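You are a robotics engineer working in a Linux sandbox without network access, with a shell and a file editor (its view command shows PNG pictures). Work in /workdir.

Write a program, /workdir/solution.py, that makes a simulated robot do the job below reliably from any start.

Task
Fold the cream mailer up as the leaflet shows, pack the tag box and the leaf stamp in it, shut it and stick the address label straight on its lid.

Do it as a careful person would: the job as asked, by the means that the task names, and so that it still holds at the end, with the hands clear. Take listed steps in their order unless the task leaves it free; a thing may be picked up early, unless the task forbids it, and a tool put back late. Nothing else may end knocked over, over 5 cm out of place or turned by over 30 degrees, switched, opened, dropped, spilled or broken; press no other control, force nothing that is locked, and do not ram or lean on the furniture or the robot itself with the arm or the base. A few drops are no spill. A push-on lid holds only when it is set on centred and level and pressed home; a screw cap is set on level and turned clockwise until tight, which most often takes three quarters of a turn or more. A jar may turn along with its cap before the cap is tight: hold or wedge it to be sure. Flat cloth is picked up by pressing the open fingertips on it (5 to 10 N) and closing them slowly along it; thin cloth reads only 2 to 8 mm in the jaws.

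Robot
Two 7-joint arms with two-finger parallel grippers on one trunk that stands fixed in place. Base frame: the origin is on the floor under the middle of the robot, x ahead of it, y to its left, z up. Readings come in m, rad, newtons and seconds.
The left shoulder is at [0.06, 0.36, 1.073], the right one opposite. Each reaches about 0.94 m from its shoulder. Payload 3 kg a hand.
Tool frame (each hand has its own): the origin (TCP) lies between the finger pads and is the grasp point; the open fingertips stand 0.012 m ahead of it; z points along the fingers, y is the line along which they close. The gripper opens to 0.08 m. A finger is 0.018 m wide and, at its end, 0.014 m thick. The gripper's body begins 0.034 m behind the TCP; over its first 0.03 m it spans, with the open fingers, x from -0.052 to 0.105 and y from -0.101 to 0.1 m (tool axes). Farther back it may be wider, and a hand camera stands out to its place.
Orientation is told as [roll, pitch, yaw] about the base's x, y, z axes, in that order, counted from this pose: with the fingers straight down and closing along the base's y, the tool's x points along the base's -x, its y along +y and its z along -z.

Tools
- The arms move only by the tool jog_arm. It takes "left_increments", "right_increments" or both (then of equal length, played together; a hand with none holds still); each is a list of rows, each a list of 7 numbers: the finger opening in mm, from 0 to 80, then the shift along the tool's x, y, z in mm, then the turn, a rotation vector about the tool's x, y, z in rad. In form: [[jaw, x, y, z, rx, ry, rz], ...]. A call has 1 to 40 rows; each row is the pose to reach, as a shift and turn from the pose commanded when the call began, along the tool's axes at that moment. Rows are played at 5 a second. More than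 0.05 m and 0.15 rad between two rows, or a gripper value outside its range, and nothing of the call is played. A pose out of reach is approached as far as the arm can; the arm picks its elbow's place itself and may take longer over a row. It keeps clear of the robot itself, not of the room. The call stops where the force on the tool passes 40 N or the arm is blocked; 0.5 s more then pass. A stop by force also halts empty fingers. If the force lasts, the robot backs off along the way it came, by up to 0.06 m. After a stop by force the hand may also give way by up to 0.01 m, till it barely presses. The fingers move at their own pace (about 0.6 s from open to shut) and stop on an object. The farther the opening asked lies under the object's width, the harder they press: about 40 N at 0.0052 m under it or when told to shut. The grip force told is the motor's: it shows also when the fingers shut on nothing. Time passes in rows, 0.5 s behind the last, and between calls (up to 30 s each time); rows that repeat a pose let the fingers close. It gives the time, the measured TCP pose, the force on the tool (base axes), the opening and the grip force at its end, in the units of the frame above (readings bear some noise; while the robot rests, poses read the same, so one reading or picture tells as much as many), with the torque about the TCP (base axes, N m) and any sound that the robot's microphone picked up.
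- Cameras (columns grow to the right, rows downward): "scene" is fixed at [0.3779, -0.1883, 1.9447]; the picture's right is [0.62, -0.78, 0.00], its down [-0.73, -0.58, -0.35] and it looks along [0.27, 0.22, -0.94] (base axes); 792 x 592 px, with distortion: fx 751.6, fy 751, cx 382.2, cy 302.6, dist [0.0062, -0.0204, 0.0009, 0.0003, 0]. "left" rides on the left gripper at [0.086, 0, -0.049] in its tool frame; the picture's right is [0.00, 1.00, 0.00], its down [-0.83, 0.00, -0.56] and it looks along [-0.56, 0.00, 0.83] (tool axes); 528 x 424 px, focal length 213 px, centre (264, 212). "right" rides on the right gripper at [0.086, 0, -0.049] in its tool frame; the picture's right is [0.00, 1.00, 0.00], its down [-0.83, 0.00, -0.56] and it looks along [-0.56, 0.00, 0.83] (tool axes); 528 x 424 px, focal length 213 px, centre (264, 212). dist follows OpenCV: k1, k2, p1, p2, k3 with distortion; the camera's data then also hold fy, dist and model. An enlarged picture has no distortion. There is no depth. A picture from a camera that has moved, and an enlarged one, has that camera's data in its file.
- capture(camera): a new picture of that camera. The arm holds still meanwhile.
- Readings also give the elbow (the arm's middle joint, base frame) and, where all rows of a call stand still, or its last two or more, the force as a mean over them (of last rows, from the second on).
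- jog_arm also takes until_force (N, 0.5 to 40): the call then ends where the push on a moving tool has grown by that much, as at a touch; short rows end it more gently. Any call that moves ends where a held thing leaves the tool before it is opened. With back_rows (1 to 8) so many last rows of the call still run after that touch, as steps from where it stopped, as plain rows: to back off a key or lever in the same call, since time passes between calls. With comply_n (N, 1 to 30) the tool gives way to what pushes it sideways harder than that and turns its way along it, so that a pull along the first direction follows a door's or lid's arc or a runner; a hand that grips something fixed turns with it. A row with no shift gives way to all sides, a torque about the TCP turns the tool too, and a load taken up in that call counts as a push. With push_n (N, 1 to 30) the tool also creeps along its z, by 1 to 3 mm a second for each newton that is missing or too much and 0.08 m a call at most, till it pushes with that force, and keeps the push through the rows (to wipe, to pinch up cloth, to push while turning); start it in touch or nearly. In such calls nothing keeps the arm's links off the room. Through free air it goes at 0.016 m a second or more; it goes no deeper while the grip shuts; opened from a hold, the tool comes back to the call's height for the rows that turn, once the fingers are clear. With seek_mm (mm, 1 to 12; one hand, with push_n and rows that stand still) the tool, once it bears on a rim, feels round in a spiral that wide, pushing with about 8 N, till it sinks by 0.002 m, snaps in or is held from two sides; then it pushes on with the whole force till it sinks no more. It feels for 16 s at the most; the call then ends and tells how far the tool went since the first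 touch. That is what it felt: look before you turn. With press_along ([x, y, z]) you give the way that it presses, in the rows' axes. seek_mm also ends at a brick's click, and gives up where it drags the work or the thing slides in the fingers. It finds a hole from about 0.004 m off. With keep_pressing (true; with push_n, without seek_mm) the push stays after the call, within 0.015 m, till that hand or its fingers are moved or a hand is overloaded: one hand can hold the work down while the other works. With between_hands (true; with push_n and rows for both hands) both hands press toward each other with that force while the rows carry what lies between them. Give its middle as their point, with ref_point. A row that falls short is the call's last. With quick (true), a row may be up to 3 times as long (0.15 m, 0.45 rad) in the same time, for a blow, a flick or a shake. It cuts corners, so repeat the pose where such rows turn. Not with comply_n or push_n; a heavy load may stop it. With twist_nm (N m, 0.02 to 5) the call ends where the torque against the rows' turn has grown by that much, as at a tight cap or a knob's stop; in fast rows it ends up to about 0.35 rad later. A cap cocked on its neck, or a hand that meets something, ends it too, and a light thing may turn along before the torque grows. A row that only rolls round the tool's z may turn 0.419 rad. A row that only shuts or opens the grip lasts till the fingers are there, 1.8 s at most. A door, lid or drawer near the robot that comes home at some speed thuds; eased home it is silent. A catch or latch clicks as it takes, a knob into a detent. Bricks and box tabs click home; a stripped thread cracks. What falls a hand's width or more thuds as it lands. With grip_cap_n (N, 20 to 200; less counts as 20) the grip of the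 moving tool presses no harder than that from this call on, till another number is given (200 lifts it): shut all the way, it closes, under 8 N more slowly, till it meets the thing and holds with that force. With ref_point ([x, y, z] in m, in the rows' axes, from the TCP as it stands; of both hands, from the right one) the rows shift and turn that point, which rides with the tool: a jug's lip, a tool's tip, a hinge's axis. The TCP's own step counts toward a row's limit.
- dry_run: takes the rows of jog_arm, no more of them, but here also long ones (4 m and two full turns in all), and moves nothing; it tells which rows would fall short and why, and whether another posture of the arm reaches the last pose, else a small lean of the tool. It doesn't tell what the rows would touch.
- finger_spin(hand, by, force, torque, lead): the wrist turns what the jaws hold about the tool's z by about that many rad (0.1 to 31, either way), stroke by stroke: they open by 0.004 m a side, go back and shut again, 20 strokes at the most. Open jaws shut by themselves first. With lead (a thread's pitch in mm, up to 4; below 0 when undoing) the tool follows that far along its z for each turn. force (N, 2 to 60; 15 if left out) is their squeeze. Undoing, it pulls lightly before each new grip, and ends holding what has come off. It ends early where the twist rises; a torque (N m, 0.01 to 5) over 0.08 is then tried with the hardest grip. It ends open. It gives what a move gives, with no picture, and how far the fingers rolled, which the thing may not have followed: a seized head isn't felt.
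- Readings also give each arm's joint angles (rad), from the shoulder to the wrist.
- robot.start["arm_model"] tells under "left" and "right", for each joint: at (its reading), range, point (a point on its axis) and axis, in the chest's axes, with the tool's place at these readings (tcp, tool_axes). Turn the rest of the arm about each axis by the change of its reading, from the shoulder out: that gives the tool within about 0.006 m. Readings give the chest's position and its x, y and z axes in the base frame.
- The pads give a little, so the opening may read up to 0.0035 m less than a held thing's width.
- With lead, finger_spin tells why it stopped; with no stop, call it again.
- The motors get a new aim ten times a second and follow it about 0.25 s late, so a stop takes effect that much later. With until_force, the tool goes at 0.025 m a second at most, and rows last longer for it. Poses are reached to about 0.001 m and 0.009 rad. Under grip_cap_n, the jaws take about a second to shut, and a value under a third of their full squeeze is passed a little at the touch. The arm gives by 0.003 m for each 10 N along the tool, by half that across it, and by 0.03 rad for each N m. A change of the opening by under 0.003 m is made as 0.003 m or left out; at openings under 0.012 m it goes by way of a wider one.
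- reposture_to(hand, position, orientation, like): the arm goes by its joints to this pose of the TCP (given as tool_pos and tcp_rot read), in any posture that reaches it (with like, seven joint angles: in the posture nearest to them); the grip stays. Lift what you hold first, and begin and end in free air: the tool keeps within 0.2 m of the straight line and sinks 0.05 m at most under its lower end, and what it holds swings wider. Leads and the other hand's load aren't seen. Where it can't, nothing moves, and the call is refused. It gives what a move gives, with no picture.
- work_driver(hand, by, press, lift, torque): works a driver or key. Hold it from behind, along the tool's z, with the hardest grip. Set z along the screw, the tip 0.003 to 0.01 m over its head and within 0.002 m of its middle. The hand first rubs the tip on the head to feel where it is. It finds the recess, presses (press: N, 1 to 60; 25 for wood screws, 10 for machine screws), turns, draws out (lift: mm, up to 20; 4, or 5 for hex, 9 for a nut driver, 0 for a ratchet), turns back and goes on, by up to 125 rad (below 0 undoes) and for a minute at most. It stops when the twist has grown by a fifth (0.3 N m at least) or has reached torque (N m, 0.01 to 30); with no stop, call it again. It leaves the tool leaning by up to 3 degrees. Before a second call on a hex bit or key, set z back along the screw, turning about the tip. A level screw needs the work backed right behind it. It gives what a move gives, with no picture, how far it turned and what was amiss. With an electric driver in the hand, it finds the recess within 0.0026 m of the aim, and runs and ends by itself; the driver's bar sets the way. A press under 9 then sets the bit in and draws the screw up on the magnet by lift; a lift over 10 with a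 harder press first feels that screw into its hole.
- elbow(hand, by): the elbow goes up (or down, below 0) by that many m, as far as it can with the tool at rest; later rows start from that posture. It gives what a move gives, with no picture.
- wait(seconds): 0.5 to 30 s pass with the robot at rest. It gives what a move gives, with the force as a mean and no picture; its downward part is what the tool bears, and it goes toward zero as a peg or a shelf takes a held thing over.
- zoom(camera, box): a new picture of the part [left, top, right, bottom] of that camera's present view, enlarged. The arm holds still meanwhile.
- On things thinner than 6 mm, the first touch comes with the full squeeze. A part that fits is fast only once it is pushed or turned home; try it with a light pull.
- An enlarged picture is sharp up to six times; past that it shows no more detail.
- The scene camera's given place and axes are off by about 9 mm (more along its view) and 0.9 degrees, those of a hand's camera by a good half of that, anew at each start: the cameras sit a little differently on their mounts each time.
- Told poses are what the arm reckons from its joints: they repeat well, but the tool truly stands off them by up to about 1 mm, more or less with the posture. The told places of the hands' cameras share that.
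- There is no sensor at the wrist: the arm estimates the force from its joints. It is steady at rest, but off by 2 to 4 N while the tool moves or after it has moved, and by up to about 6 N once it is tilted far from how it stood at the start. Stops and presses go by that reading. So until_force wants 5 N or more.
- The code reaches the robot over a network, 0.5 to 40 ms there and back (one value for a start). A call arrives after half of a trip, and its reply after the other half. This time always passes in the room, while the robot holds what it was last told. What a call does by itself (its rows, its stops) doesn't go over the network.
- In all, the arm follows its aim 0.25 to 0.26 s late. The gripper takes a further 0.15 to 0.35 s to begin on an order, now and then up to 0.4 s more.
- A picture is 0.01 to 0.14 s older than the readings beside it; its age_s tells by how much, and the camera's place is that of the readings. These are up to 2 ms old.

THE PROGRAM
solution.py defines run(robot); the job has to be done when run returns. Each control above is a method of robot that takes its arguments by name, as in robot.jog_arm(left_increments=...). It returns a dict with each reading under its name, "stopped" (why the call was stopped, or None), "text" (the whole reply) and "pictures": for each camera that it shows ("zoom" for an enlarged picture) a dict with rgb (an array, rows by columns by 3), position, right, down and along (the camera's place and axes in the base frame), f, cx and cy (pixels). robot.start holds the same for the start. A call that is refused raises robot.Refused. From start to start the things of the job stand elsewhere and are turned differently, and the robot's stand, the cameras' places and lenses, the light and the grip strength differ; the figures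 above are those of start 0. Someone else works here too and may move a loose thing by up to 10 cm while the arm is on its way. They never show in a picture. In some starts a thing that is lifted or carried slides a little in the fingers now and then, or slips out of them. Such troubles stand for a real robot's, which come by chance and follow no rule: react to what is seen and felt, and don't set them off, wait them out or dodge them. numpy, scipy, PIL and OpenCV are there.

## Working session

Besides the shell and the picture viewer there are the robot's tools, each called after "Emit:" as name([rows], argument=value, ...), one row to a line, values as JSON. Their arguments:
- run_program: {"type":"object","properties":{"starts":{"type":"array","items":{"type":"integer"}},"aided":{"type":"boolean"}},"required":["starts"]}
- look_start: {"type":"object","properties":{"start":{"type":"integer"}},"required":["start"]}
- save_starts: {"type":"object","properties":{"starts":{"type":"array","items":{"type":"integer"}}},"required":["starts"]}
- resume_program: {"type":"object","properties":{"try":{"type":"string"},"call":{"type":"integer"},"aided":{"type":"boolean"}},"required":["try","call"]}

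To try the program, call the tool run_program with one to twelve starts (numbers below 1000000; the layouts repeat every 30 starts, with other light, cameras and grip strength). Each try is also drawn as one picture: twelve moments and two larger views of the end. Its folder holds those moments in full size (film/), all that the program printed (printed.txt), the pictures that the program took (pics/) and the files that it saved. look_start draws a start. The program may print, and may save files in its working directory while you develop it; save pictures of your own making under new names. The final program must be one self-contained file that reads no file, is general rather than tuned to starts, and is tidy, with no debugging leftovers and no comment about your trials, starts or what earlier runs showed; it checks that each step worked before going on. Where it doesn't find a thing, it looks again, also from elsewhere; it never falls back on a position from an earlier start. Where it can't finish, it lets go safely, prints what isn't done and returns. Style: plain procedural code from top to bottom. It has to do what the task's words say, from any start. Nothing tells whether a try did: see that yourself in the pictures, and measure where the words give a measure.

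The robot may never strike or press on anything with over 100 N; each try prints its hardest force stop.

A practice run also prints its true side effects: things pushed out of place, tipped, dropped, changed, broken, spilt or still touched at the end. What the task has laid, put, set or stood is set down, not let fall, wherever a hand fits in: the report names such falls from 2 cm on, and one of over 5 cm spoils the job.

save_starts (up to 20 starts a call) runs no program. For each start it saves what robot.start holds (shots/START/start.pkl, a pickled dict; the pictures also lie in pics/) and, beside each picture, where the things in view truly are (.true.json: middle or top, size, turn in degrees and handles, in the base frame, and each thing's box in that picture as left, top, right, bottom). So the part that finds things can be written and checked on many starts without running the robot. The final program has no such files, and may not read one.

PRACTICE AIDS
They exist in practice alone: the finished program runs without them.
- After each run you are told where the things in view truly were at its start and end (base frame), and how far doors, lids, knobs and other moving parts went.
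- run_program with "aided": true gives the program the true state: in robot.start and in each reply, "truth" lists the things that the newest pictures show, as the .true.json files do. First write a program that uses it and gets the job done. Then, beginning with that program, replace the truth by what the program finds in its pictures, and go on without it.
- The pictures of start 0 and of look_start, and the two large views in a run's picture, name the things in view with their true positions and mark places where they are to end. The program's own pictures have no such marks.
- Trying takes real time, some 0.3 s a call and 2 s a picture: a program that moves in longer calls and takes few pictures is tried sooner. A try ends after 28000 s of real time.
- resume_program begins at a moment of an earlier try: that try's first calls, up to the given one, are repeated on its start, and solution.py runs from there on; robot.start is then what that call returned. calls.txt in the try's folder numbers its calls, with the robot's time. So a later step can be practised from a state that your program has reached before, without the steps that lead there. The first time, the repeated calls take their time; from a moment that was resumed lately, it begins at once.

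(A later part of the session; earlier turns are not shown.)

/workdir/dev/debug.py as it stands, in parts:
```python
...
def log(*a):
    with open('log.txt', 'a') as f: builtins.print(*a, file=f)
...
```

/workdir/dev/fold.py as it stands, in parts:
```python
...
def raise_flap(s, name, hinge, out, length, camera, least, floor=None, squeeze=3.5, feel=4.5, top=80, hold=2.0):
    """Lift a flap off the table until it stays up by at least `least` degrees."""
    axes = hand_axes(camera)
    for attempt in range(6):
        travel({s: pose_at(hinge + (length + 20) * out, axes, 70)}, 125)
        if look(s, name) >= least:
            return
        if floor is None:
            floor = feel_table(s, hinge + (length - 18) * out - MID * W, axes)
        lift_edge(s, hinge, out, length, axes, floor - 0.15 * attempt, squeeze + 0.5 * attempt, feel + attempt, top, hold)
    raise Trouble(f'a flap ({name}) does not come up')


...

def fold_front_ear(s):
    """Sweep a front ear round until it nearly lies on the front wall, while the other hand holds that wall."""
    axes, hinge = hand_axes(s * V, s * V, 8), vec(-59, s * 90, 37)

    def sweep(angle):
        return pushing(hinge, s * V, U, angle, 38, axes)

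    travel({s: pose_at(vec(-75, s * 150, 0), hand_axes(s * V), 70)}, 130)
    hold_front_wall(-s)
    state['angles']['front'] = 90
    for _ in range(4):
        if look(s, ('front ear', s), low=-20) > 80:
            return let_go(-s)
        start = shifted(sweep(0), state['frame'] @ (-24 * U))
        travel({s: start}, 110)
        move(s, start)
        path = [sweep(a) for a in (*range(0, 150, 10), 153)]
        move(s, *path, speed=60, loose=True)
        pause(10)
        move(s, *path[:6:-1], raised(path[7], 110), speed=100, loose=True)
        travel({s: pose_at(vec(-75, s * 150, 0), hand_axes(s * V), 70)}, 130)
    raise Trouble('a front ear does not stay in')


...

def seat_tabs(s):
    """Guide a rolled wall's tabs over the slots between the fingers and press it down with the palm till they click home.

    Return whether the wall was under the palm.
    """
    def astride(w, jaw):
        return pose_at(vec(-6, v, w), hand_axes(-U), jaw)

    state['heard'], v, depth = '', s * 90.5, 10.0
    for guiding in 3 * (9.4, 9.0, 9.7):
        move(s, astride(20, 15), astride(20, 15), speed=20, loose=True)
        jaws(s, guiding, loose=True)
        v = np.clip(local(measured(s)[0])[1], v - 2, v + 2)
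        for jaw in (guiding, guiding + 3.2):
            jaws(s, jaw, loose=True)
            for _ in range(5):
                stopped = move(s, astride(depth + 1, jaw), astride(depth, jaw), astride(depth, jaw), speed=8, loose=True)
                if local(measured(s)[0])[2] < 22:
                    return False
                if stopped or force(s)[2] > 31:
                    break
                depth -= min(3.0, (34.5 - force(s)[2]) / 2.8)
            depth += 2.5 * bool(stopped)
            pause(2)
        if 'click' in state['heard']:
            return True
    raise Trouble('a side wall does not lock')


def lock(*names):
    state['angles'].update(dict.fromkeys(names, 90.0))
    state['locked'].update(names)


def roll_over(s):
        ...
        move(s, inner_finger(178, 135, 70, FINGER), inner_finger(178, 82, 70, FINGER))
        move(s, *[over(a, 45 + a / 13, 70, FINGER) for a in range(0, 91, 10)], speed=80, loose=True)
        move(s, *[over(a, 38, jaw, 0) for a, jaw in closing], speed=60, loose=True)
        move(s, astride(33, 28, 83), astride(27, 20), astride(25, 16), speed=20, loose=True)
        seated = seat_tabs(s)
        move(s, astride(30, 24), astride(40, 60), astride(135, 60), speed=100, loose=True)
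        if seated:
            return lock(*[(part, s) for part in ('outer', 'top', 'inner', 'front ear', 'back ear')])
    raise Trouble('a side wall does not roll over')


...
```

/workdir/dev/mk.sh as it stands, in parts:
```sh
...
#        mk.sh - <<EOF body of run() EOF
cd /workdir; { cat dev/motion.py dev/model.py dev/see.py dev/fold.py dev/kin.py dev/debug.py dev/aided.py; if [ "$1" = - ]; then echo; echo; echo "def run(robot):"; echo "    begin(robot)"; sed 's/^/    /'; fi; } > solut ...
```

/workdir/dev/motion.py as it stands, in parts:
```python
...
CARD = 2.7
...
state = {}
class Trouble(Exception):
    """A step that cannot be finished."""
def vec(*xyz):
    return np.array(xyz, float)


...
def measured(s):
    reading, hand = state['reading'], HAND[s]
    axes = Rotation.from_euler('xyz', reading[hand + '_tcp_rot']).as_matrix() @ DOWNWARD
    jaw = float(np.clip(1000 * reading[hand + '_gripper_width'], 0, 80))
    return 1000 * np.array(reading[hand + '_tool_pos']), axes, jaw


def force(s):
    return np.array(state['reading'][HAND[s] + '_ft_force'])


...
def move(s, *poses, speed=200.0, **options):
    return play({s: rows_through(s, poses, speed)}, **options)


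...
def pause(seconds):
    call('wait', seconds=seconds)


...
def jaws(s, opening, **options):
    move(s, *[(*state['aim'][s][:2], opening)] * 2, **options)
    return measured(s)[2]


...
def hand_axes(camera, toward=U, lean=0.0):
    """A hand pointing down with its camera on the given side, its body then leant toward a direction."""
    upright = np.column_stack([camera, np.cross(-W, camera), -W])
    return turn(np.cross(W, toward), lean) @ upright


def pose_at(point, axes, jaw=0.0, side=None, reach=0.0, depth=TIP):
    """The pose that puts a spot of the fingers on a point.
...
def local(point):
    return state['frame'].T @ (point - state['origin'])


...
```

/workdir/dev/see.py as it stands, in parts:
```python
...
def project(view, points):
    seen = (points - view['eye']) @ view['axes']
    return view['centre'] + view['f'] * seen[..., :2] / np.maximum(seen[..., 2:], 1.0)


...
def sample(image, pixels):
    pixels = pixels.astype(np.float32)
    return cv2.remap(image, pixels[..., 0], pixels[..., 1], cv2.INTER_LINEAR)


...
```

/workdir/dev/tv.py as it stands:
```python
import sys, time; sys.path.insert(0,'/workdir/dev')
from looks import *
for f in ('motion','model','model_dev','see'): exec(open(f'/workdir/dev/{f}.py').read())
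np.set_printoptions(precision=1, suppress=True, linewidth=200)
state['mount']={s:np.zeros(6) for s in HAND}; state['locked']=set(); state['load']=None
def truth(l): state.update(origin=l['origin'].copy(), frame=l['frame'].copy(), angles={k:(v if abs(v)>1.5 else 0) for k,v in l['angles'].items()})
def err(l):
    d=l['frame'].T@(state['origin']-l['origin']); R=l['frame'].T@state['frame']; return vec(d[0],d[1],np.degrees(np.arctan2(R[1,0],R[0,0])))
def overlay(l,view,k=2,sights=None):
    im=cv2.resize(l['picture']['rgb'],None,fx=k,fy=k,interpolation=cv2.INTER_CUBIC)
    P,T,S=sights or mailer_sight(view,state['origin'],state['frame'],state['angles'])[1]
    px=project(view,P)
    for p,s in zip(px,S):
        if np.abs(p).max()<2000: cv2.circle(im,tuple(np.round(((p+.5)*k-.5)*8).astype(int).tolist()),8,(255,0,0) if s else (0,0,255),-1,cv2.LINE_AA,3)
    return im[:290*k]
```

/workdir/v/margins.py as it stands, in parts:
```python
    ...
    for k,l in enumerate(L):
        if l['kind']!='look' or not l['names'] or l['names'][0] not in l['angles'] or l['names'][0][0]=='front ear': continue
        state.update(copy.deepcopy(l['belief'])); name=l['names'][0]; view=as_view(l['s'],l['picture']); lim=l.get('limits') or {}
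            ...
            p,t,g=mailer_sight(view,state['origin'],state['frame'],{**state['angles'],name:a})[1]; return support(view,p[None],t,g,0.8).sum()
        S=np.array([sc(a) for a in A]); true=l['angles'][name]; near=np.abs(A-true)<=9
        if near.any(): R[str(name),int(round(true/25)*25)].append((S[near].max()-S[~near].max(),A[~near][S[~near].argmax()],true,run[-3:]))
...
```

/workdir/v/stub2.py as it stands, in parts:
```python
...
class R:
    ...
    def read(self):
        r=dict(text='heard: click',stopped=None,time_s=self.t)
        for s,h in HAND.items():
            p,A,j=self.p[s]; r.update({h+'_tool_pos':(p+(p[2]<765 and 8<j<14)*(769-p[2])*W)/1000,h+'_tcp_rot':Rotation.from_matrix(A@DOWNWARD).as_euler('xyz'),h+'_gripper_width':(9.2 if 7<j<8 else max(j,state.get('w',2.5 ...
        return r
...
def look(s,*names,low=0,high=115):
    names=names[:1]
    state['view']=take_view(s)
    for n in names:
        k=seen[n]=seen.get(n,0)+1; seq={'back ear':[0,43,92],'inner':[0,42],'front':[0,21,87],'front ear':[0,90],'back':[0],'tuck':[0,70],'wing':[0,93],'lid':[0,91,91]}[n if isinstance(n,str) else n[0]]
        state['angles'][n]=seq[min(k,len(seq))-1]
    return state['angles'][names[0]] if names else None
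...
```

```bash
cd /workdir; cp dev/fold.py dev/fold_075.py; python3 - <<'E'
p='dev/fold.py'; t=open(p).read()
old=t[t.index('def seat_tabs(s):'):t.index('def lock(*names):')]
new='''def seat_tabs(s):
    """Guide a rolled wall's tabs over the slots between the fingers and press it down with the palm; return whether they click.

    The loaded arm bends sideways and would pry the guiding jaws apart, so the hand gives way to that force.
    """
    def astride(w, jaw, aside=0.0):
        return pose_at(vec(-6, v + aside, w), hand_axes(-U), jaw)

    state['heard'], v, depth, give = '', s * 90.5, 10.0, 0.0
    for guiding in (9.4, 9.0, 9.7, 9.4, 9.0, 9.7, 9.2):
        move(s, astride(20, 15), astride(20, 15), speed=20, loose=True)
        jaws(s, guiding, loose=True)
        v = np.clip(local(measured(s)[0])[1], v - 2, v + 2)
        for jaw in (guiding, guiding + 3.2):
            jaws(s, jaw, loose=True)
            for _ in range(5):
                stopped = move(s, *[astride(w, jaw, give) for w in (depth + 1, depth, depth)], speed=8, loose=True)
                if local(measured(s)[0])[2] < 22:
                    return False
                if stopped:
                    break
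                give = np.clip(give + 0.15 * force(s) @ state['frame'][:, 1], -3, 3)
                log('   give', round(s * give, 1))
                if force(s)[2] > 31:
                    break
                depth -= min(3.0, (34.5 - force(s)[2]) / 2.8)
            depth += 2.5 * bool(stopped)
            pause(2)
        if 'click' in state['heard']:
            return True
    return False


'''
t=t.replace(old,new)
t=t.replace("raise Trouble('a side wall does not roll over')","raise Trouble('a side wall does not lock')")
old='''def fold_front_ear(s):'''
new='''def front_ear_is_in(s):
    """Look whether a front ear stands along the side, where its shaded face hides part of the bright base."""
    angle = look(s, ('front ear', s), low=35)
    spots = np.array([[(u, s * 90, w) for u in (-50, -40, -30, -20) for w in (25, 35, 45)],
                      [(u, s * v, CARD) for u in (5, 12, 19, 26) for v in (60, 70, 80)]])
    ear, base = sample(state['view']['colour'], project(state['view'], state['origin'] + spots @ state['frame'].T)).mean((1, 2))
    log('   ear shade', round(ear - base, 2))
    return angle > 80 and ear < base - 0.33


def fold_front_ear(s):'''
t=t.replace(old,new)
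t=t.replace("        if look(s, ('front ear', s), low=-20) > 80:\n","        if front_ear_is_in(s):\n")
open(p,'w').write(t)
E
sleep 420; cat v/margins.txt
```

```text
("('back ear', -1)", 0) 26 median 14.0 7.6@10/0(321) 9.2@10/0(455) 9.5@10/0(440)
("('back ear', -1)", 50) 26 median 15.7 11.6@66/43(399) 12.6@32/42(414) 13.3@68/43(391)
("('back ear', -1)", 100) 26 median 12.2 3.2@60/92(455) 4.1@100/91(415) 8.2@60/91(399)
("('back ear', 1)", 0) 26 median 13.5 8.9@10/0(389) 10.1@10/0(322) 10.7@10/0(329)
("('back ear', 1)", 50) 26 median 15.6 12.1@34/43(397) 12.3@34/43(455) 12.5@34/43(322)
("('back ear', 1)", 100) 26 median 14.9 2.9@100/91(447) 3.3@102/92(402) 4.6@102/92(391)
("('inner', -1)", 0) 26 median 21.8 14.9@10/-0(406) 17.5@10/-0(442) 18.3@10/-0(403)
("('inner', -1)", 25) 1 median 24.6 24.6@64/37(445)
("('inner', -1)", 50) 25 median 23.2 19.7@66/40(391) 20.5@66/41(440) 20.7@68/40(359)
("('inner', 1)", 0) 26 median 20.6 16.2@10/-0(397) 16.5@10/-0(446) 17.1@10/-0(442)
("('inner', 1)", 50) 26 median 23.2 15.1@64/41(425) 17.9@66/41(414) 19.1@66/41(329)
("('wing', -1)", 0) 25 median 8.1 4.0@46/0(415) 4.2@32/0(440) 5.0@48/0(321)
("('wing', -1)", 100) 25 median 5.9 3.0@100/91(442) 3.4@100/91(414) 3.6@102/92(415)
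("('wing', 1)", 0) 25 median 8.5 -2.5@12/0(455) -0.3@18/0(425) 3.9@46/0(389)
("('wing', 1)", 100) 25 median 7.4 1.7@102/92(391) 3.9@104/94(321) 4.8@102/92(322)
('back', 0) 26 median 55.0 45.0@86/-0(440) 47.7@86/0(442) 48.0@84/-0(359)
('front', 0) 28 median 30.1 2.1@66/0(393) 8.4@66/0(321) 18.9@10/0(403)
('front', 25) 27 median 24.6 7.6@4/13(446) 15.1@64/22(396) 16.8@62/22(393)
('front', 50) 5 median 2.5 -5.0@68/58(415) -0.8@78/62(415) 2.5@76/62(415)
('front', 75) 16 median 12.7 1.9@68/87(447) 3.4@74/86(389) 3.6@68/86(396)
('front', 100) 10 median 13.6 4.4@78/88(397) 5.3@68/88(414) 7.6@76/88(402)
('lid', 0) 50 median 37.7 -2.2@90/-1(389) 1.3@90/-1(414) 2.0@90/-1(448)
('lid', 100) 50 median 50.2 17.9@82/92(442) 23.8@82/92(415) 24.5@80/91(447)
('tuck', 0) 25 median 2.5 0.6@10/0(407) 1.0@10/0(406) 1.3@10/0(389)
('tuck', 75) 50 median 11.5 3.2@30/68(322) 4.4@30/69(448) 4.5@34/69(329)
```

```bash
cd /workdir; python3 - <<'E'
p='dev/fold.py'; t=open(p).read()
old="        if look(s, name) >= least:\n"
new="        if look(s, name, high=115 if state['angles'][name] > 10 else top + 5) >= least:\n"
assert old in t; t=t.replace(old,new); open(p,'w').write(t)
t=open('v/margins.py').read()
t=t.replace("or l['names'][0][0]=='front ear': continue","or not (l['names'][0][0]=='wing' or l['names'][0]=='tuck') or l.get('limits'): continue")
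t=t.replace("near=np.abs(A-true)<=9","T=55 if name=='tuck' else 86; near=(A>T)==(true>T)")
open('v/margins2.py','w').write(t)
E
python3 v/margins2.py; python3 dev/stub.py 2>&1 | tail -3
```

```text
("('wing', -1)", 0) 25 median 20.7 13.5@94/0(406) 16.4@88/1(414) 16.5@88/0(329)
("('wing', -1)", 100) 25 median 12.5 7.3@86/91(403) 9.2@86/92(447) 10.0@86/92(415)
("('wing', 1)", 0) 25 median 22.2 7.7@108/0(455) 8.2@114/0(389) 10.5@112/0(425)
("('wing', 1)", 100) 25 median 10.8 -3.2@86/90(425) 3.5@86/93(402) 5.1@86/93(397)
('tuck', 0) 25 median 10.5 8.3@56/0(407) 8.6@58/-0(399) 8.7@58/0(447)
('tuck', 75) 25 median 6.1 3.2@30/68(322) 4.4@30/69(448) 4.5@34/69(329)
Stopped: a front ear does not stay in. Not done: fold the right front ear in; fold the left front ear in; raise the back wall and lock the left side; lock the right side; pack the tag box; pack the leaf stamp; fold the tuck flap; fold the left wing; fold the right wing; shut the lid; stick the label on; check the box
ok
212 476dc23ff7b15478efbce9ed43825968
```

```bash
cd /workdir; ls; ls dev v | head -100; ls runs | tail -20; wc -l dev/*.py; cat dev/stub.py
```

```text
__pycache__
dev
pics
runs
shots
solution.py
start0
v
dev:
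aid.py
aided.py
aided_053.py
arms.py
debug.py
final.py
fold.py
fold_053.py
fold_056.py
fold_057.py
fold_063.py
fold_067.py
fold_072.py
fold_075.py
fold_old.py
kin.py
lg.sh
lib0.py
looks.py
mk.sh
model.py
model_056.py
model_057.py
model_dev.py
model_old.py
mont.py
motion.py
motion_057.py
motion_063.py
motion_067.py
motion_072.py
off.py
reg.py
resid.py
see.py
see_056.py
see_057.py
see_063.py
see_067.py
sheet.py
stub.py
tv.py
vis.py

v:
a.png
b.png
ears.npy
ears.pkl
ears.py
ears2.py
edge.py
flip.py
front.py
green.py
m0.png
m1.png
margins.py
margins.txt
margins2.py
overhang.py
red.py
red2.py
reg.txt
seat.py
seat2.py
solution_057.py
solution_066.py
solution_072.py
solution_075.py
stub2.py
swing.py
vcheck.py
075_start422
075_start424
075_start425
075_start428
075_start430
075_start431
075_start434
075_start435
075_start438
075_start439
075_start440
075_start445
076_start425
076_start440
076_start442
076_start445
076_start446
076_start447
076_start448
076_start455
    25 dev/aid.py
    75 dev/aided.py
    62 dev/aided_053.py
    37 dev/arms.py
    85 dev/debug.py
    16 dev/final.py
   770 dev/fold.py
   503 dev/fold_053.py
   652 dev/fold_056.py
   679 dev/fold_057.py
   715 dev/fold_063.py
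   748 dev/fold_067.py
   752 dev/fold_072.py
   756 dev/fold_075.py
   407 dev/fold_old.py
    33 dev/kin.py
    49 dev/lib0.py
    15 dev/looks.py
   111 dev/model.py
   109 dev/model_056.py
   109 dev/model_057.py
     5 dev/model_dev.py
    41 dev/model_old.py
    14 dev/mont.py
   270 dev/motion.py
   237 dev/motion_057.py
   237 dev/motion_063.py
   245 dev/motion_067.py
   268 dev/motion_072.py
    50 dev/off.py
    23 dev/reg.py
    23 dev/resid.py
   283 dev/see.py
   252 dev/see_056.py
   274 dev/see_057.py
   275 dev/see_063.py
   283 dev/see_067.py
    12 dev/sheet.py
    48 dev/stub.py
    15 dev/tv.py
    19 dev/vis.py
  9582 total

import sys, os
for f in ('motion','model','see','fold'): exec(open(f'/workdir/dev/{f}.py').read())
log=print; ROWS=[]
def trace(b): pass
class R:
    class Refused(Exception): pass
    def __init__(self):
        self.p={1:(vec(535,257,1010),DOWNWARD,80.),-1:(vec(370,-640,1020),DOWNWARD,80.)}; self.t=0; self.start=self.read()
    def read(self):
        r=dict(text='heard: click',stopped=None,time_s=self.t)
        for s,h in HAND.items():
            p,A,j=self.p[s]; r.update({h+'_tool_pos':(p+(p[2]<765 and 8<j<14)*(769-p[2])*W)/1000,h+'_tcp_rot':Rotation.from_matrix(A@DOWNWARD).as_euler('xyz'),h+'_gripper_width':(9.2 if 7<j<8 else max(j,state.get('w',2.5)))/1000,h+'_ft_force':[0,0,0],h+'_joint angles':[0]*7,h+'_grasp_force':0,h+'_elbow':[.1,s*.36,1.4]})
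        return r
    def jog_arm(self,**k):
        n=0
        for s,h in HAND.items():
            rows=k.get(h+'_increments')
            if rows:
                a=np.array(rows); n=len(a); assert n<=40 and (a[:,0]>=0).all() and (a[:,0]<=80).all(),a[:,0]
                assert np.linalg.norm(np.diff(np.vstack([np.zeros(3),a[:,1:4]]),axis=0),axis=1).max()<50
                p,A,j=self.p[s]; self.p[s]=p+A@a[-1,1:4],A@Rotation.from_rotvec(a[-1,4:]).as_matrix(),a[-1,0]
        self.t+=.5+.2*n; ROWS.append({h:np.round(v,3).tolist() if isinstance(v,list) else v for h,v in k.items()}); return self.read()
    def wait(self,seconds): self.t+=seconds; return self.read()
    def elbow(self,**k): return self.read()
    def reposture_to(self,**k): return self.read()
sys.path.insert(0,'/workdir/dev'); from looks import looks
PIC=looks('053_start2')[39]['picture']
def take_view(s): return as_view(s,PIC)
seen={}
def look(s,*names,low=0,high=115):
    names=names[:1]
    state['view']=take_view(s)
    for n in names:
        k=seen[n]=seen.get(n,0)+1; seq={'back ear':[0,43,92],'inner':[0,42],'front':[0,21,87],'front ear':[0,90],'back':[0],'tuck':[0,70],'wing':[0,93],'lid':[0,91,91]}[n if isinstance(n,str) else n[0]]
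        state['angles'][n]=seq[min(k,len(seq))-1]
    return state['angles'][names[0]] if names else None
def find_mailer(*a):
    if 'place' in state: state['n']=state.get('n',0)+1; state.update(origin=state['place']+(state['n']<2)*vec(30,20,0),frame=np.eye(3))
    return True
def refine_mailer(*a,**k): return 1
def fit_rectangle(view,size,centre,turned,*a): return centre,turned,1.
def colour_patch(view,name,middle,extent): state['w']={'tag box':48,'leaf stamp':45}.get(name,2.5) if extent[0]>100 else 2.5; return None if name=='leaf stamp' and 'lid' in seen else middle
def find_table_edge(v): return 400
r=R(); _a=attempt
def attempt(*a): _a(*a); print('   t',round(r.t))
run(r); regain(); print('ok')
import hashlib; print(len(ROWS), hashlib.md5(repr(ROWS).replace('-0.0,','0.0,').replace('-0.0]','0.0]').encode()).hexdigest())
```

```bash
cd /workdir; cat dev/fold.py | head -420
```

```text
# ---------------------------------------------------------------- holding the mailer

def park(s, height=200.0):
    """Take a hand out to its side of the mailer."""
    travel({s: pose_at(vec(-50, s * 270, height), hand_axes(s * V), 60)}, height)


def inspect(s, *names, **limits):
    """Look at the mailer from above one side."""
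    travel({s: pose_at(vec(-10, s * 110, 250), hand_axes(s * V, s * V, 10), 80)}, 250)
    return look(s, *names, **limits)


def see_mailer(looking, *arguments):
    """Look at the free-standing mailer; if it has been moved, follow it and look again."""
    try:
        looking(*arguments)
    except Trouble:
        looking(*arguments)


def press(s, point, axes, jaw=0.0, depth=9.0, height=150.0):
    """Hold the flat blank down with the fingertips."""
    target = touching(point, -W, axes, jaw)
    travel({s: target}, height)
    move(s, shifted(target, 12 * W), shifted(target, 4 * W))
    move(s, shifted(target, -depth * W), speed=15)
    if force(s)[2] > 24:
        bear_down(s, (21 - force(s)[2]) / 2.5)


def bear_down(s, depth):
    move(s, shifted(state['aim'][s], -depth * W), speed=15)


def lift_off(s):
    move(s, shifted(state['aim'][s], 18 * W), speed=60, loose=True)


def take_hold(s, grip, back, what, thickest=5.0, squeeze=0.0):
    """Come in along the fingers, shut them and check that card is between them."""
    move(s, shifted(grip, -back * grip[1][:, 2]), grip, speed=130)
    width = jaws(s, squeeze)
    if not 1.5 < width < thickest:
        raise Trouble(f'the {what} is not in the fingers')
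    elbow_up(s)


def let_go(s, opening=28.0, back=55.0):
    jaws(s, opening)
    move(s, shifted(state['aim'][s], 6 * W - back * state['aim'][s][1][:, 2]))


def hold_front_wall(s):
    grip = pose_at(vec(-59, s * 55, 42), hand_axes(s * V, s * V, 30), 42)
    travel({s: shifted(grip, -50 * grip[1][:, 2])}, 120)
    take_hold(s, grip, 50, 'front wall')


def hold_side_wall(s):
    grip = pose_at(vec(-38, s * 90, 40), hand_axes(-U, -U, 12), 32)
    travel({s: shifted(grip, -40 * grip[1][:, 2])}, 130)
    take_hold(s, grip, 40, 'side wall', thickest=13.0, squeeze=6.0)
    bear_down(s, 5)


def hold_lid(s, depth):
    """Grip the upright lid by its top corner and press the mailer onto the table with it."""
    grip = pose_at(vec(61, s * 86, 158), hand_axes(s * V, s * V, 48), 64, depth=0.0)
    travel({s: shifted(grip, state['frame'] @ vec(-31, s * 120, 0))}, 195)
    take_hold(s, grip, 70, 'lid')
    bear_down(s, depth)


def release():
    """Put back what is carried, let go of the mailer and take both hands clear."""
    if state['load'] is not None:
        travel({-1: state['load']})
        move(-1, state['load'], speed=60, loose=True)
        jaws(-1, min(80, measured(-1)[2] + 26))
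        state['load'] = None
    for s in HAND:
        _, axes, width = measured(s)
        if state['aim'][s][2] < width - 1.5:
            jaws(s, min(80, width + 30))
        move(s, shifted(state['aim'][s], -50 * axes[:, 2]), speed=80, loose=True)
    for s in HAND:
        park(s, 260)


# ---------------------------------------------------------------- placing the blank

def survey():
    """Find the blank, the board and the table's edge, and choose where to fold and where to pack."""
    for x, y, height in ((560, 200, 410), (600, 260, 380), (520, 150, 430)):
        travel({s: (vec(x, s * y, TABLE + height), hand_axes(-U, U, 4), 80.0) for s in HAND}, 300)
        views = [take_view(s) for s in HAND]
        state['board'], turned, share = fit_rectangle(views[1], BOARD_SIZE, vec(640, -190, BOARD_TOP), 0.0, -1, 170, 18)
        if share > 0.55 and find_mailer(views[0], 180, 55):
            break
    else:
        raise Trouble('the blank and the board are not to be seen')
    board_side = state['board'][1] + (100 * cos(turned) + 160 * abs(sin(turned)))
    state['table edge'] = max(find_table_edge(views), state['table edge'] - 10)
    x = max(525, state['table edge'] + 74)
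    farthest = max(np.interp(x, (535, 580), (250, 225)), board_side + 267)
    state['place'] = vec(min(state['origin'][0], x), np.clip(board_side + 315, 135, farthest), TABLE)
    farthest = max(np.interp(x, (535, 580), (265, 180)), board_side + 200)
    state['packing place'] = vec(x, np.clip(board_side + 240, 135, farthest), TABLE)
    travel({-1: (vec(450, -330, 0), DOWNWARD, 80.0)}, 260)


def locate():
    """Find the mailer from high up, wherever it has got to."""
    for u, v in ((-60, 30), (-20, 110), (-110, -20)):
        travel({1: pose_at(vec(u, v, 290), hand_axes(-U), 80)}, 290)
        if find_mailer(take_view(1)):
            return
    raise Trouble('the mailer is not to be seen')


def in_place():
    return np.all(np.abs(state['origin'] - state['place']) < (11, 6, 1)) and abs(heading()) < 3


def slide_blank():
    """Draw the flat blank by its two sides in turn to where both hands reach all of it, square to the robot."""
    for _ in range(16):
        locate()
        if in_place():
            return
        spots = vec(48, 142, CARD), vec(48, -142, CARD)
        ways = [state['place'] + spot - state['origin'] - state['frame'] @ spot for spot in spots]
        spot, way = max(zip(spots, ways), key=lambda pair: np.linalg.norm(pair[1]) - 0.3 * pair[1][0])
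        camera = unit(state['frame'].T @ way) * np.sign(way @ (V - U))
        aside = np.cross(W, camera)
        press(1, spot, hand_axes(camera, aside * np.sign(aside @ (V - U) + 1e-6), 18), depth=5.0, height=90)
        move(1, shifted(state['aim'][1], 1.05 * way), speed=30, loose=True)
        lift_off(1)
        shift_mailer(way / 2, 0.0)
    raise Trouble('the blank does not go where it is slid')


def carry_tray():
    """Slide the mailer into place by the front wall, which the left hand holds, and let go."""
    position, axes, jaw = state['aim'][1]
    position, axes = state['place'] + local(position), state['frame'].T @ axes
    move(1, (position, axes, jaw), speed=80, loose=True)
    state.update(origin=state['place'], frame=np.eye(3))
    let_go(1)


def slide_tray(place):
    state['place'] = place
    hold_front_wall(1)
    carry_tray()
    park(1)


def regain():
    """After a mishap: hands clear, find the mailer again and bring it back to its place."""
    release()
    if 'place' not in state:
        return
    if state['angles']['front'] < 70:
        return slide_blank()
    locate()
    inspect(1)
    if not in_place() and state['angles']['lid'] < 30:
        slide_tray(state['place'])
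        inspect(1)
    park(1)


def calibrate_cameras():
    """Fit each hand camera's mount to its pictures of the flat blank from three sides."""
    for s in HAND:
        park(-s, 250)
        views = []
        for u, v, w, camera in ((-60, 20, 250, -U), (60, 130, 120, -U), (20, 90, 150, s * V), (60, 120, 200, U)):
            move(s, pose_at(vec(u, s * v, w), hand_axes(camera), 80))
            settle(s)
            views.append(take_view(s))
        move(s, pose_at(vec(0, s * 170, 210), hand_axes(s * V), 80))
        stages = (16, 12, 8, 6), (4, 3, 2, 2), (4, 3, 2, 2, 1.5)
        if not find_mailer(views[0]) or [refine_mailer(views, calibrate=True, reaches=stage) for stage in stages][-1] < 0.85:
            raise Trouble('the pictures of the blank do not agree')
    state['calibrated'] = True


# ---------------------------------------------------------------- raising flaps off the table

def feel_table(s, spot, axes):
    """The height at which the table reads under this hand, felt through the card."""
    tip = pose_at(spot + CARD * W, axes)
    move(s, shifted(tip, 12 * W), shifted(tip, 4 * W))
    for _ in range(3):
        move(s, shifted(tip, 2.5 * W))
        stopped = move(s, shifted(tip, -2 * W), speed=3)
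        floor = local(measured(s)[0])[2] - TIP - CARD
        move(s, shifted(tip, 6 * W))
        if not stopped:
            break
    return floor


def lift_edge(s, hinge, out, length, axes, floor, squeeze, feel, top, hold):
    """Push a finger's corner against a flap's edge and carry the edge up by friction."""
    def corner(point):
        return pose_at(point, axes, side=-out, reach=FINGER)

    edge = hinge + length * out + (floor - MID) * W
    move(s, corner(edge + 10 * out + 9 * W), corner(edge + 10 * out + 4 * W), speed=100)
    if local(measured(s)[0])[2] - TIP - floor > 6:
        state['place'] = state['place'] - 10 * state['frame'] @ out
        raise Trouble('there is no room for the fingers beside the blank')
    move(s, corner(edge + 8 * out + 1.6 * W), corner(edge + 3 * out + 1.6 * W), speed=12)
    skim = (2.1 - (local(measured(s)[0])[2] - TIP - floor)) * W
    move(s, corner(edge + 2 * out + skim), corner(edge - feel * out + skim), speed=8)
    slack = (local(measured(s)[0]) - edge) @ out - FINGER
    log('   floor', round(floor, 2), 'height', round(local(measured(s)[0])[2] - TIP - floor, 2), 'slack', round(slack, 2))
    start = hinge + slack * out + (floor + 0.2) * W
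    arc = [on_flap(start, out, W, angle, length - squeeze, 0.8) for angle in (0, 3, *np.linspace(10, top, top // 8))]
    away = [on_flap(hinge, out, W, angle, length + gap) for angle, gap in ((top - 4, 12), (top - 25, 35))]
    move(s, *map(corner, arc), loose=True)
    pause(hold)
    move(s, *map(corner, away), speed=100, loose=True)


def raise_flap(s, name, hinge, out, length, camera, least, floor=None, squeeze=3.5, feel=4.5, top=80, hold=2.0):
    """Lift a flap off the table until it stays up by at least `least` degrees."""
    axes = hand_axes(camera)
    for attempt in range(6):
        travel({s: pose_at(hinge + (length + 20) * out, axes, 70)}, 125)
        if look(s, name, high=115 if state['angles'][name] > 10 else top + 5) >= least:
            return
        if floor is None:
            floor = feel_table(s, hinge + (length - 18) * out - MID * W, axes)
        lift_edge(s, hinge, out, length, axes, floor - 0.15 * attempt, squeeze + 0.5 * attempt, feel + attempt, top, hold)
    raise Trouble(f'a flap ({name}) does not come up')


def fold_back_ear(s):
    """Push a raised back ear right over, so that it springs back to upright."""
    hinge, out, axes = vec(84, s * 90, MID), s * V, hand_axes(-U, s * V, 20)

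    def corner(point):
        return pose_at(point, axes, side=-out, reach=FINGER)

    under = [hinge + 56 * (cos(a) * out + sin(a) * W) - 13 * W - 4 * out for a in range(35, 76, 10)]
    over = [on_flap(hinge, out, W, a, 42, MID) for a in np.linspace(85, 153, 9)]
    back = [on_flap(hinge, out, W, a, r, MID) for a, r in ((130, 42), (110, 42), (90, 42), (70, 48), (70, 80))]
    entry = hinge + 62 * out + 14 * W
    for _ in range(3):
        if state['angles']['back ear', s] > 80:
            return
        move(s, corner(entry + 12 * out + 50 * W), corner(entry))
        move(s, *map(corner, [entry - 12 * out] + under + over), speed=50, loose=True)
        pause(10)
        move(s, *map(corner, back), speed=80, loose=True)
        travel({s: pose_at(vec(60, s * 190, 0), hand_axes(-U), 70)}, 120)
        look(s, ('back ear', s), low=20)
    raise Trouble('a back ear does not stand')


def crease_side(s):
    """Stand up the back ear and raise the inner wall on one side."""
    holding = hand_axes(-s * V, -s * V, 25)
    travel({s: pose_at(vec(84, s * 170, 0), hand_axes(-U), 70), -s: pose_at(vec(-20, -s * 100, 0), holding, 60)})
    press(-s, vec(-20, -s * 30, CARD), holding, 60, depth=7.5)
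    raise_flap(s, ('back ear', s), vec(84, s * 90, MID), s * V, 56, -U, least=24)
    fold_back_ear(s)
    raise_flap(s, ('inner', s), vec(-20, s * 159, MID), s * V, 58, -U, least=30, hold=6.0)
    lift_off(-s)


def fold_front_wall():
    """Scoop the slightly raised front wall up with the narrow side of the fingers and push it right over."""
    hinge, out = vec(-59, -4, MID), -U

    def axes(a):
        return hand_axes(out, out, np.interp(a, (60, 150), (12, 27)))

    def under(a, gap=0.0):
        tip = on_flap(hinge, out, W, a, np.interp(a, (20, 50), (55, 58)), MID) + gap * out + axes(a) @ vec(9, 0, 13)
        return pose_at(tip + max(0, 4 - tip[2]) * W, axes(a))

    def over(a):
        return pushing(hinge, out, W, a, np.interp(a, (85, 125, 150), (48, 52, 47)), axes(a))

    # The wrist straightens on the way down; leant to the right, it goes on to the side away from the other arm.
    leant = under(12, 25)[0], turn(U, 14) @ under(12, 25)[1], 0.0
    move(1, shifted(leant, 70 * W), shifted(leant, 25 * W), shifted(under(12, 14), 4 * W), under(12, 10))
    move(1, *map(under, range(12, 77, 8)), *map(over, np.linspace(85, 149, 9)), speed=40, loose=True)
    pause(14)
    move(1, *map(over, (130, 110, 90, 75)), shifted(over(75), state['frame'] @ (20 * out + 30 * W)), speed=80, loose=True)


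def stand_front_wall():
    """Lift the front wall by its edge and fold it over, while the right hand holds the base down."""
    holding = turn(V, 20) @ hand_axes(U, -V, 20)
    travel({-1: pose_at(vec(10, -200, 0), hand_axes(-V)), 1: pose_at(vec(-45, 24, 0), hand_axes(V))})
    floor = feel_table(1, vec(-45, 24, 0), hand_axes(V))
    travel({1: pose_at(vec(-138, 60, 0), hand_axes(V), 70)}, 125)
    press(-1, vec(10, -40, CARD), holding, depth=13.0)
    raise_flap(1, 'front', vec(-59, 24, MID), -U, 59, V, least=13, floor=floor, squeeze=5.5, feel=10, top=50, hold=3.0)
    for enough in (82, 82, 75, 65):
        lift_off(-1)
        if state['angles']['front'] > enough:
            return travel({-1: pose_at(vec(0, -170, 0), hand_axes(-V), 60)})
        press(-1, vec(13, -42, CARD), holding, depth=13.0, height=30)
        fold_front_wall()
        travel({1: pose_at(vec(-100, 70, 0), hand_axes(V), 70)}, 130)
        state['angles'].update({('front ear', s): -12.0 for s in HAND})
        look(1, 'front')
    raise Trouble('the front wall does not stand')


# ---------------------------------------------------------------- erecting the tray

def front_ear_is_in(s):
    """Look whether a front ear stands along the side, where its shaded face hides part of the bright base."""
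    angle = look(s, ('front ear', s), low=35)
    spots = np.array([[(u, s * 90, w) for u in (-50, -40, -30, -20) for w in (25, 35, 45)],
                      [(u, s * v, CARD) for u in (5, 12, 19, 26) for v in (60, 70, 80)]])
    ear, base = sample(state['view']['colour'], project(state['view'], state['origin'] + spots @ state['frame'].T)).mean((1, 2))
    log('   ear shade', round(ear - base, 2))
    return angle > 80 and ear < base - 0.33


def fold_front_ear(s):
    """Sweep a front ear round until it nearly lies on the front wall, while the other hand holds that wall."""
    axes, hinge = hand_axes(s * V, s * V, 8), vec(-59, s * 90, 37)

    def sweep(angle):
        return pushing(hinge, s * V, U, angle, 38, axes)

    travel({s: pose_at(vec(-75, s * 150, 0), hand_axes(s * V), 70)}, 130)
    hold_front_wall(-s)
    state['angles']['front'] = 90
    for _ in range(4):
        if front_ear_is_in(s):
            return let_go(-s)
        start = shifted(sweep(0), state['frame'] @ (-24 * U))
        travel({s: start}, 110)
        move(s, start)
        path = [sweep(a) for a in (*range(0, 150, 10), 153)]
        move(s, *path, speed=60, loose=True)
        pause(10)
        move(s, *path[:6:-1], raised(path[7], 110), speed=100, loose=True)
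        travel({s: pose_at(vec(-75, s * 150, 0), hand_axes(s * V), 70)}, 130)
    raise Trouble('a front ear does not stay in')


def raise_back_wall():
    """Turn the back wall up by its left ear in two goes; the right hand then holds it by the lid."""
    def held(angle, lean, jaw):
        return pose_at(on_flap(vec(59, 90, MID), U, W, angle, 33, -41), hand_axes(-U, U, lean), jaw, depth=0.0)

    travel({1: pose_at(vec(-20, 150, 0), hand_axes(V), 70)}, 200)
    hold_front_wall(-1)
    rest = max(0.0, look(1, 'back', high=90))
    travel({1: pose_at(vec(120, 90, 0), hand_axes(-U, U, 20), 34)}, 130)
    untwist_forearm(1)
    most = np.interp(state['origin'][0], (470, 580), (50, 43))
    for start, end, lean in ((rest, 58, most), (max(rest, 20), 89, most + 3)):
        jaws(1, 34)
        take_hold(1, held(start, lean, 34), 0, 'back ear')
        move(1, *[held(angle, lean + start - angle, 0) for angle in np.linspace(start, end, 13)], speed=60)
        pause(3)
    state['angles'].update(back=85, lid=5)
    let_go(-1)
    hold_lid(-1, 11)
    let_go(1, 34, 60)
    move(-1, shifted(state['aim'][-1], -2.5 * state['frame'][:, 0]), speed=15)


def seat_tabs(s):
    """Guide a rolled wall's tabs over the slots between the fingers and press it down with the palm; return whether they click.

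    The loaded arm bends sideways and would pry the guiding jaws apart, so the hand gives way to that force.
    """
    def astride(w, jaw, aside=0.0):
        return pose_at(vec(-6, v + aside, w), hand_axes(-U), jaw)

    state['heard'], v, depth, give = '', s * 90.5, 10.0, 0.0
    for guiding in (9.4, 9.0, 9.7, 9.4, 9.0, 9.7, 9.2):
        move(s, astride(20, 15), astride(20, 15), speed=20, loose=True)
        jaws(s, guiding, loose=True)
        v = np.clip(local(measured(s)[0])[1], v - 2, v + 2)
        for jaw in (guiding, guiding + 3.2):
            jaws(s, jaw, loose=True)
            for _ in range(5):
                stopped = move(s, *[astride(w, jaw, give) for w in (depth + 1, depth, depth)], speed=8, loose=True)
                if local(measured(s)[0])[2] < 22:
                    return False
                if stopped:
                    break
                give = np.clip(give + 0.15 * force(s) @ state['frame'][:, 1], -3, 3)
                log('   give', round(s * give, 1))
                if force(s)[2] > 31:
                    break
                depth -= min(3.0, (34.5 - force(s)[2]) / 2.8)
            depth += 2.5 * bool(stopped)
            pause(2)
        if 'click' in state['heard']:
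            return True
    return False


def lock(*names):
    state['angles'].update(dict.fromkeys(names, 90.0))
    state['locked'].update(names)


def roll_over(s):
    """Stand a side wall up, roll it over the ears and lock it in the slots."""
    upright = hand_axes(-U)
```

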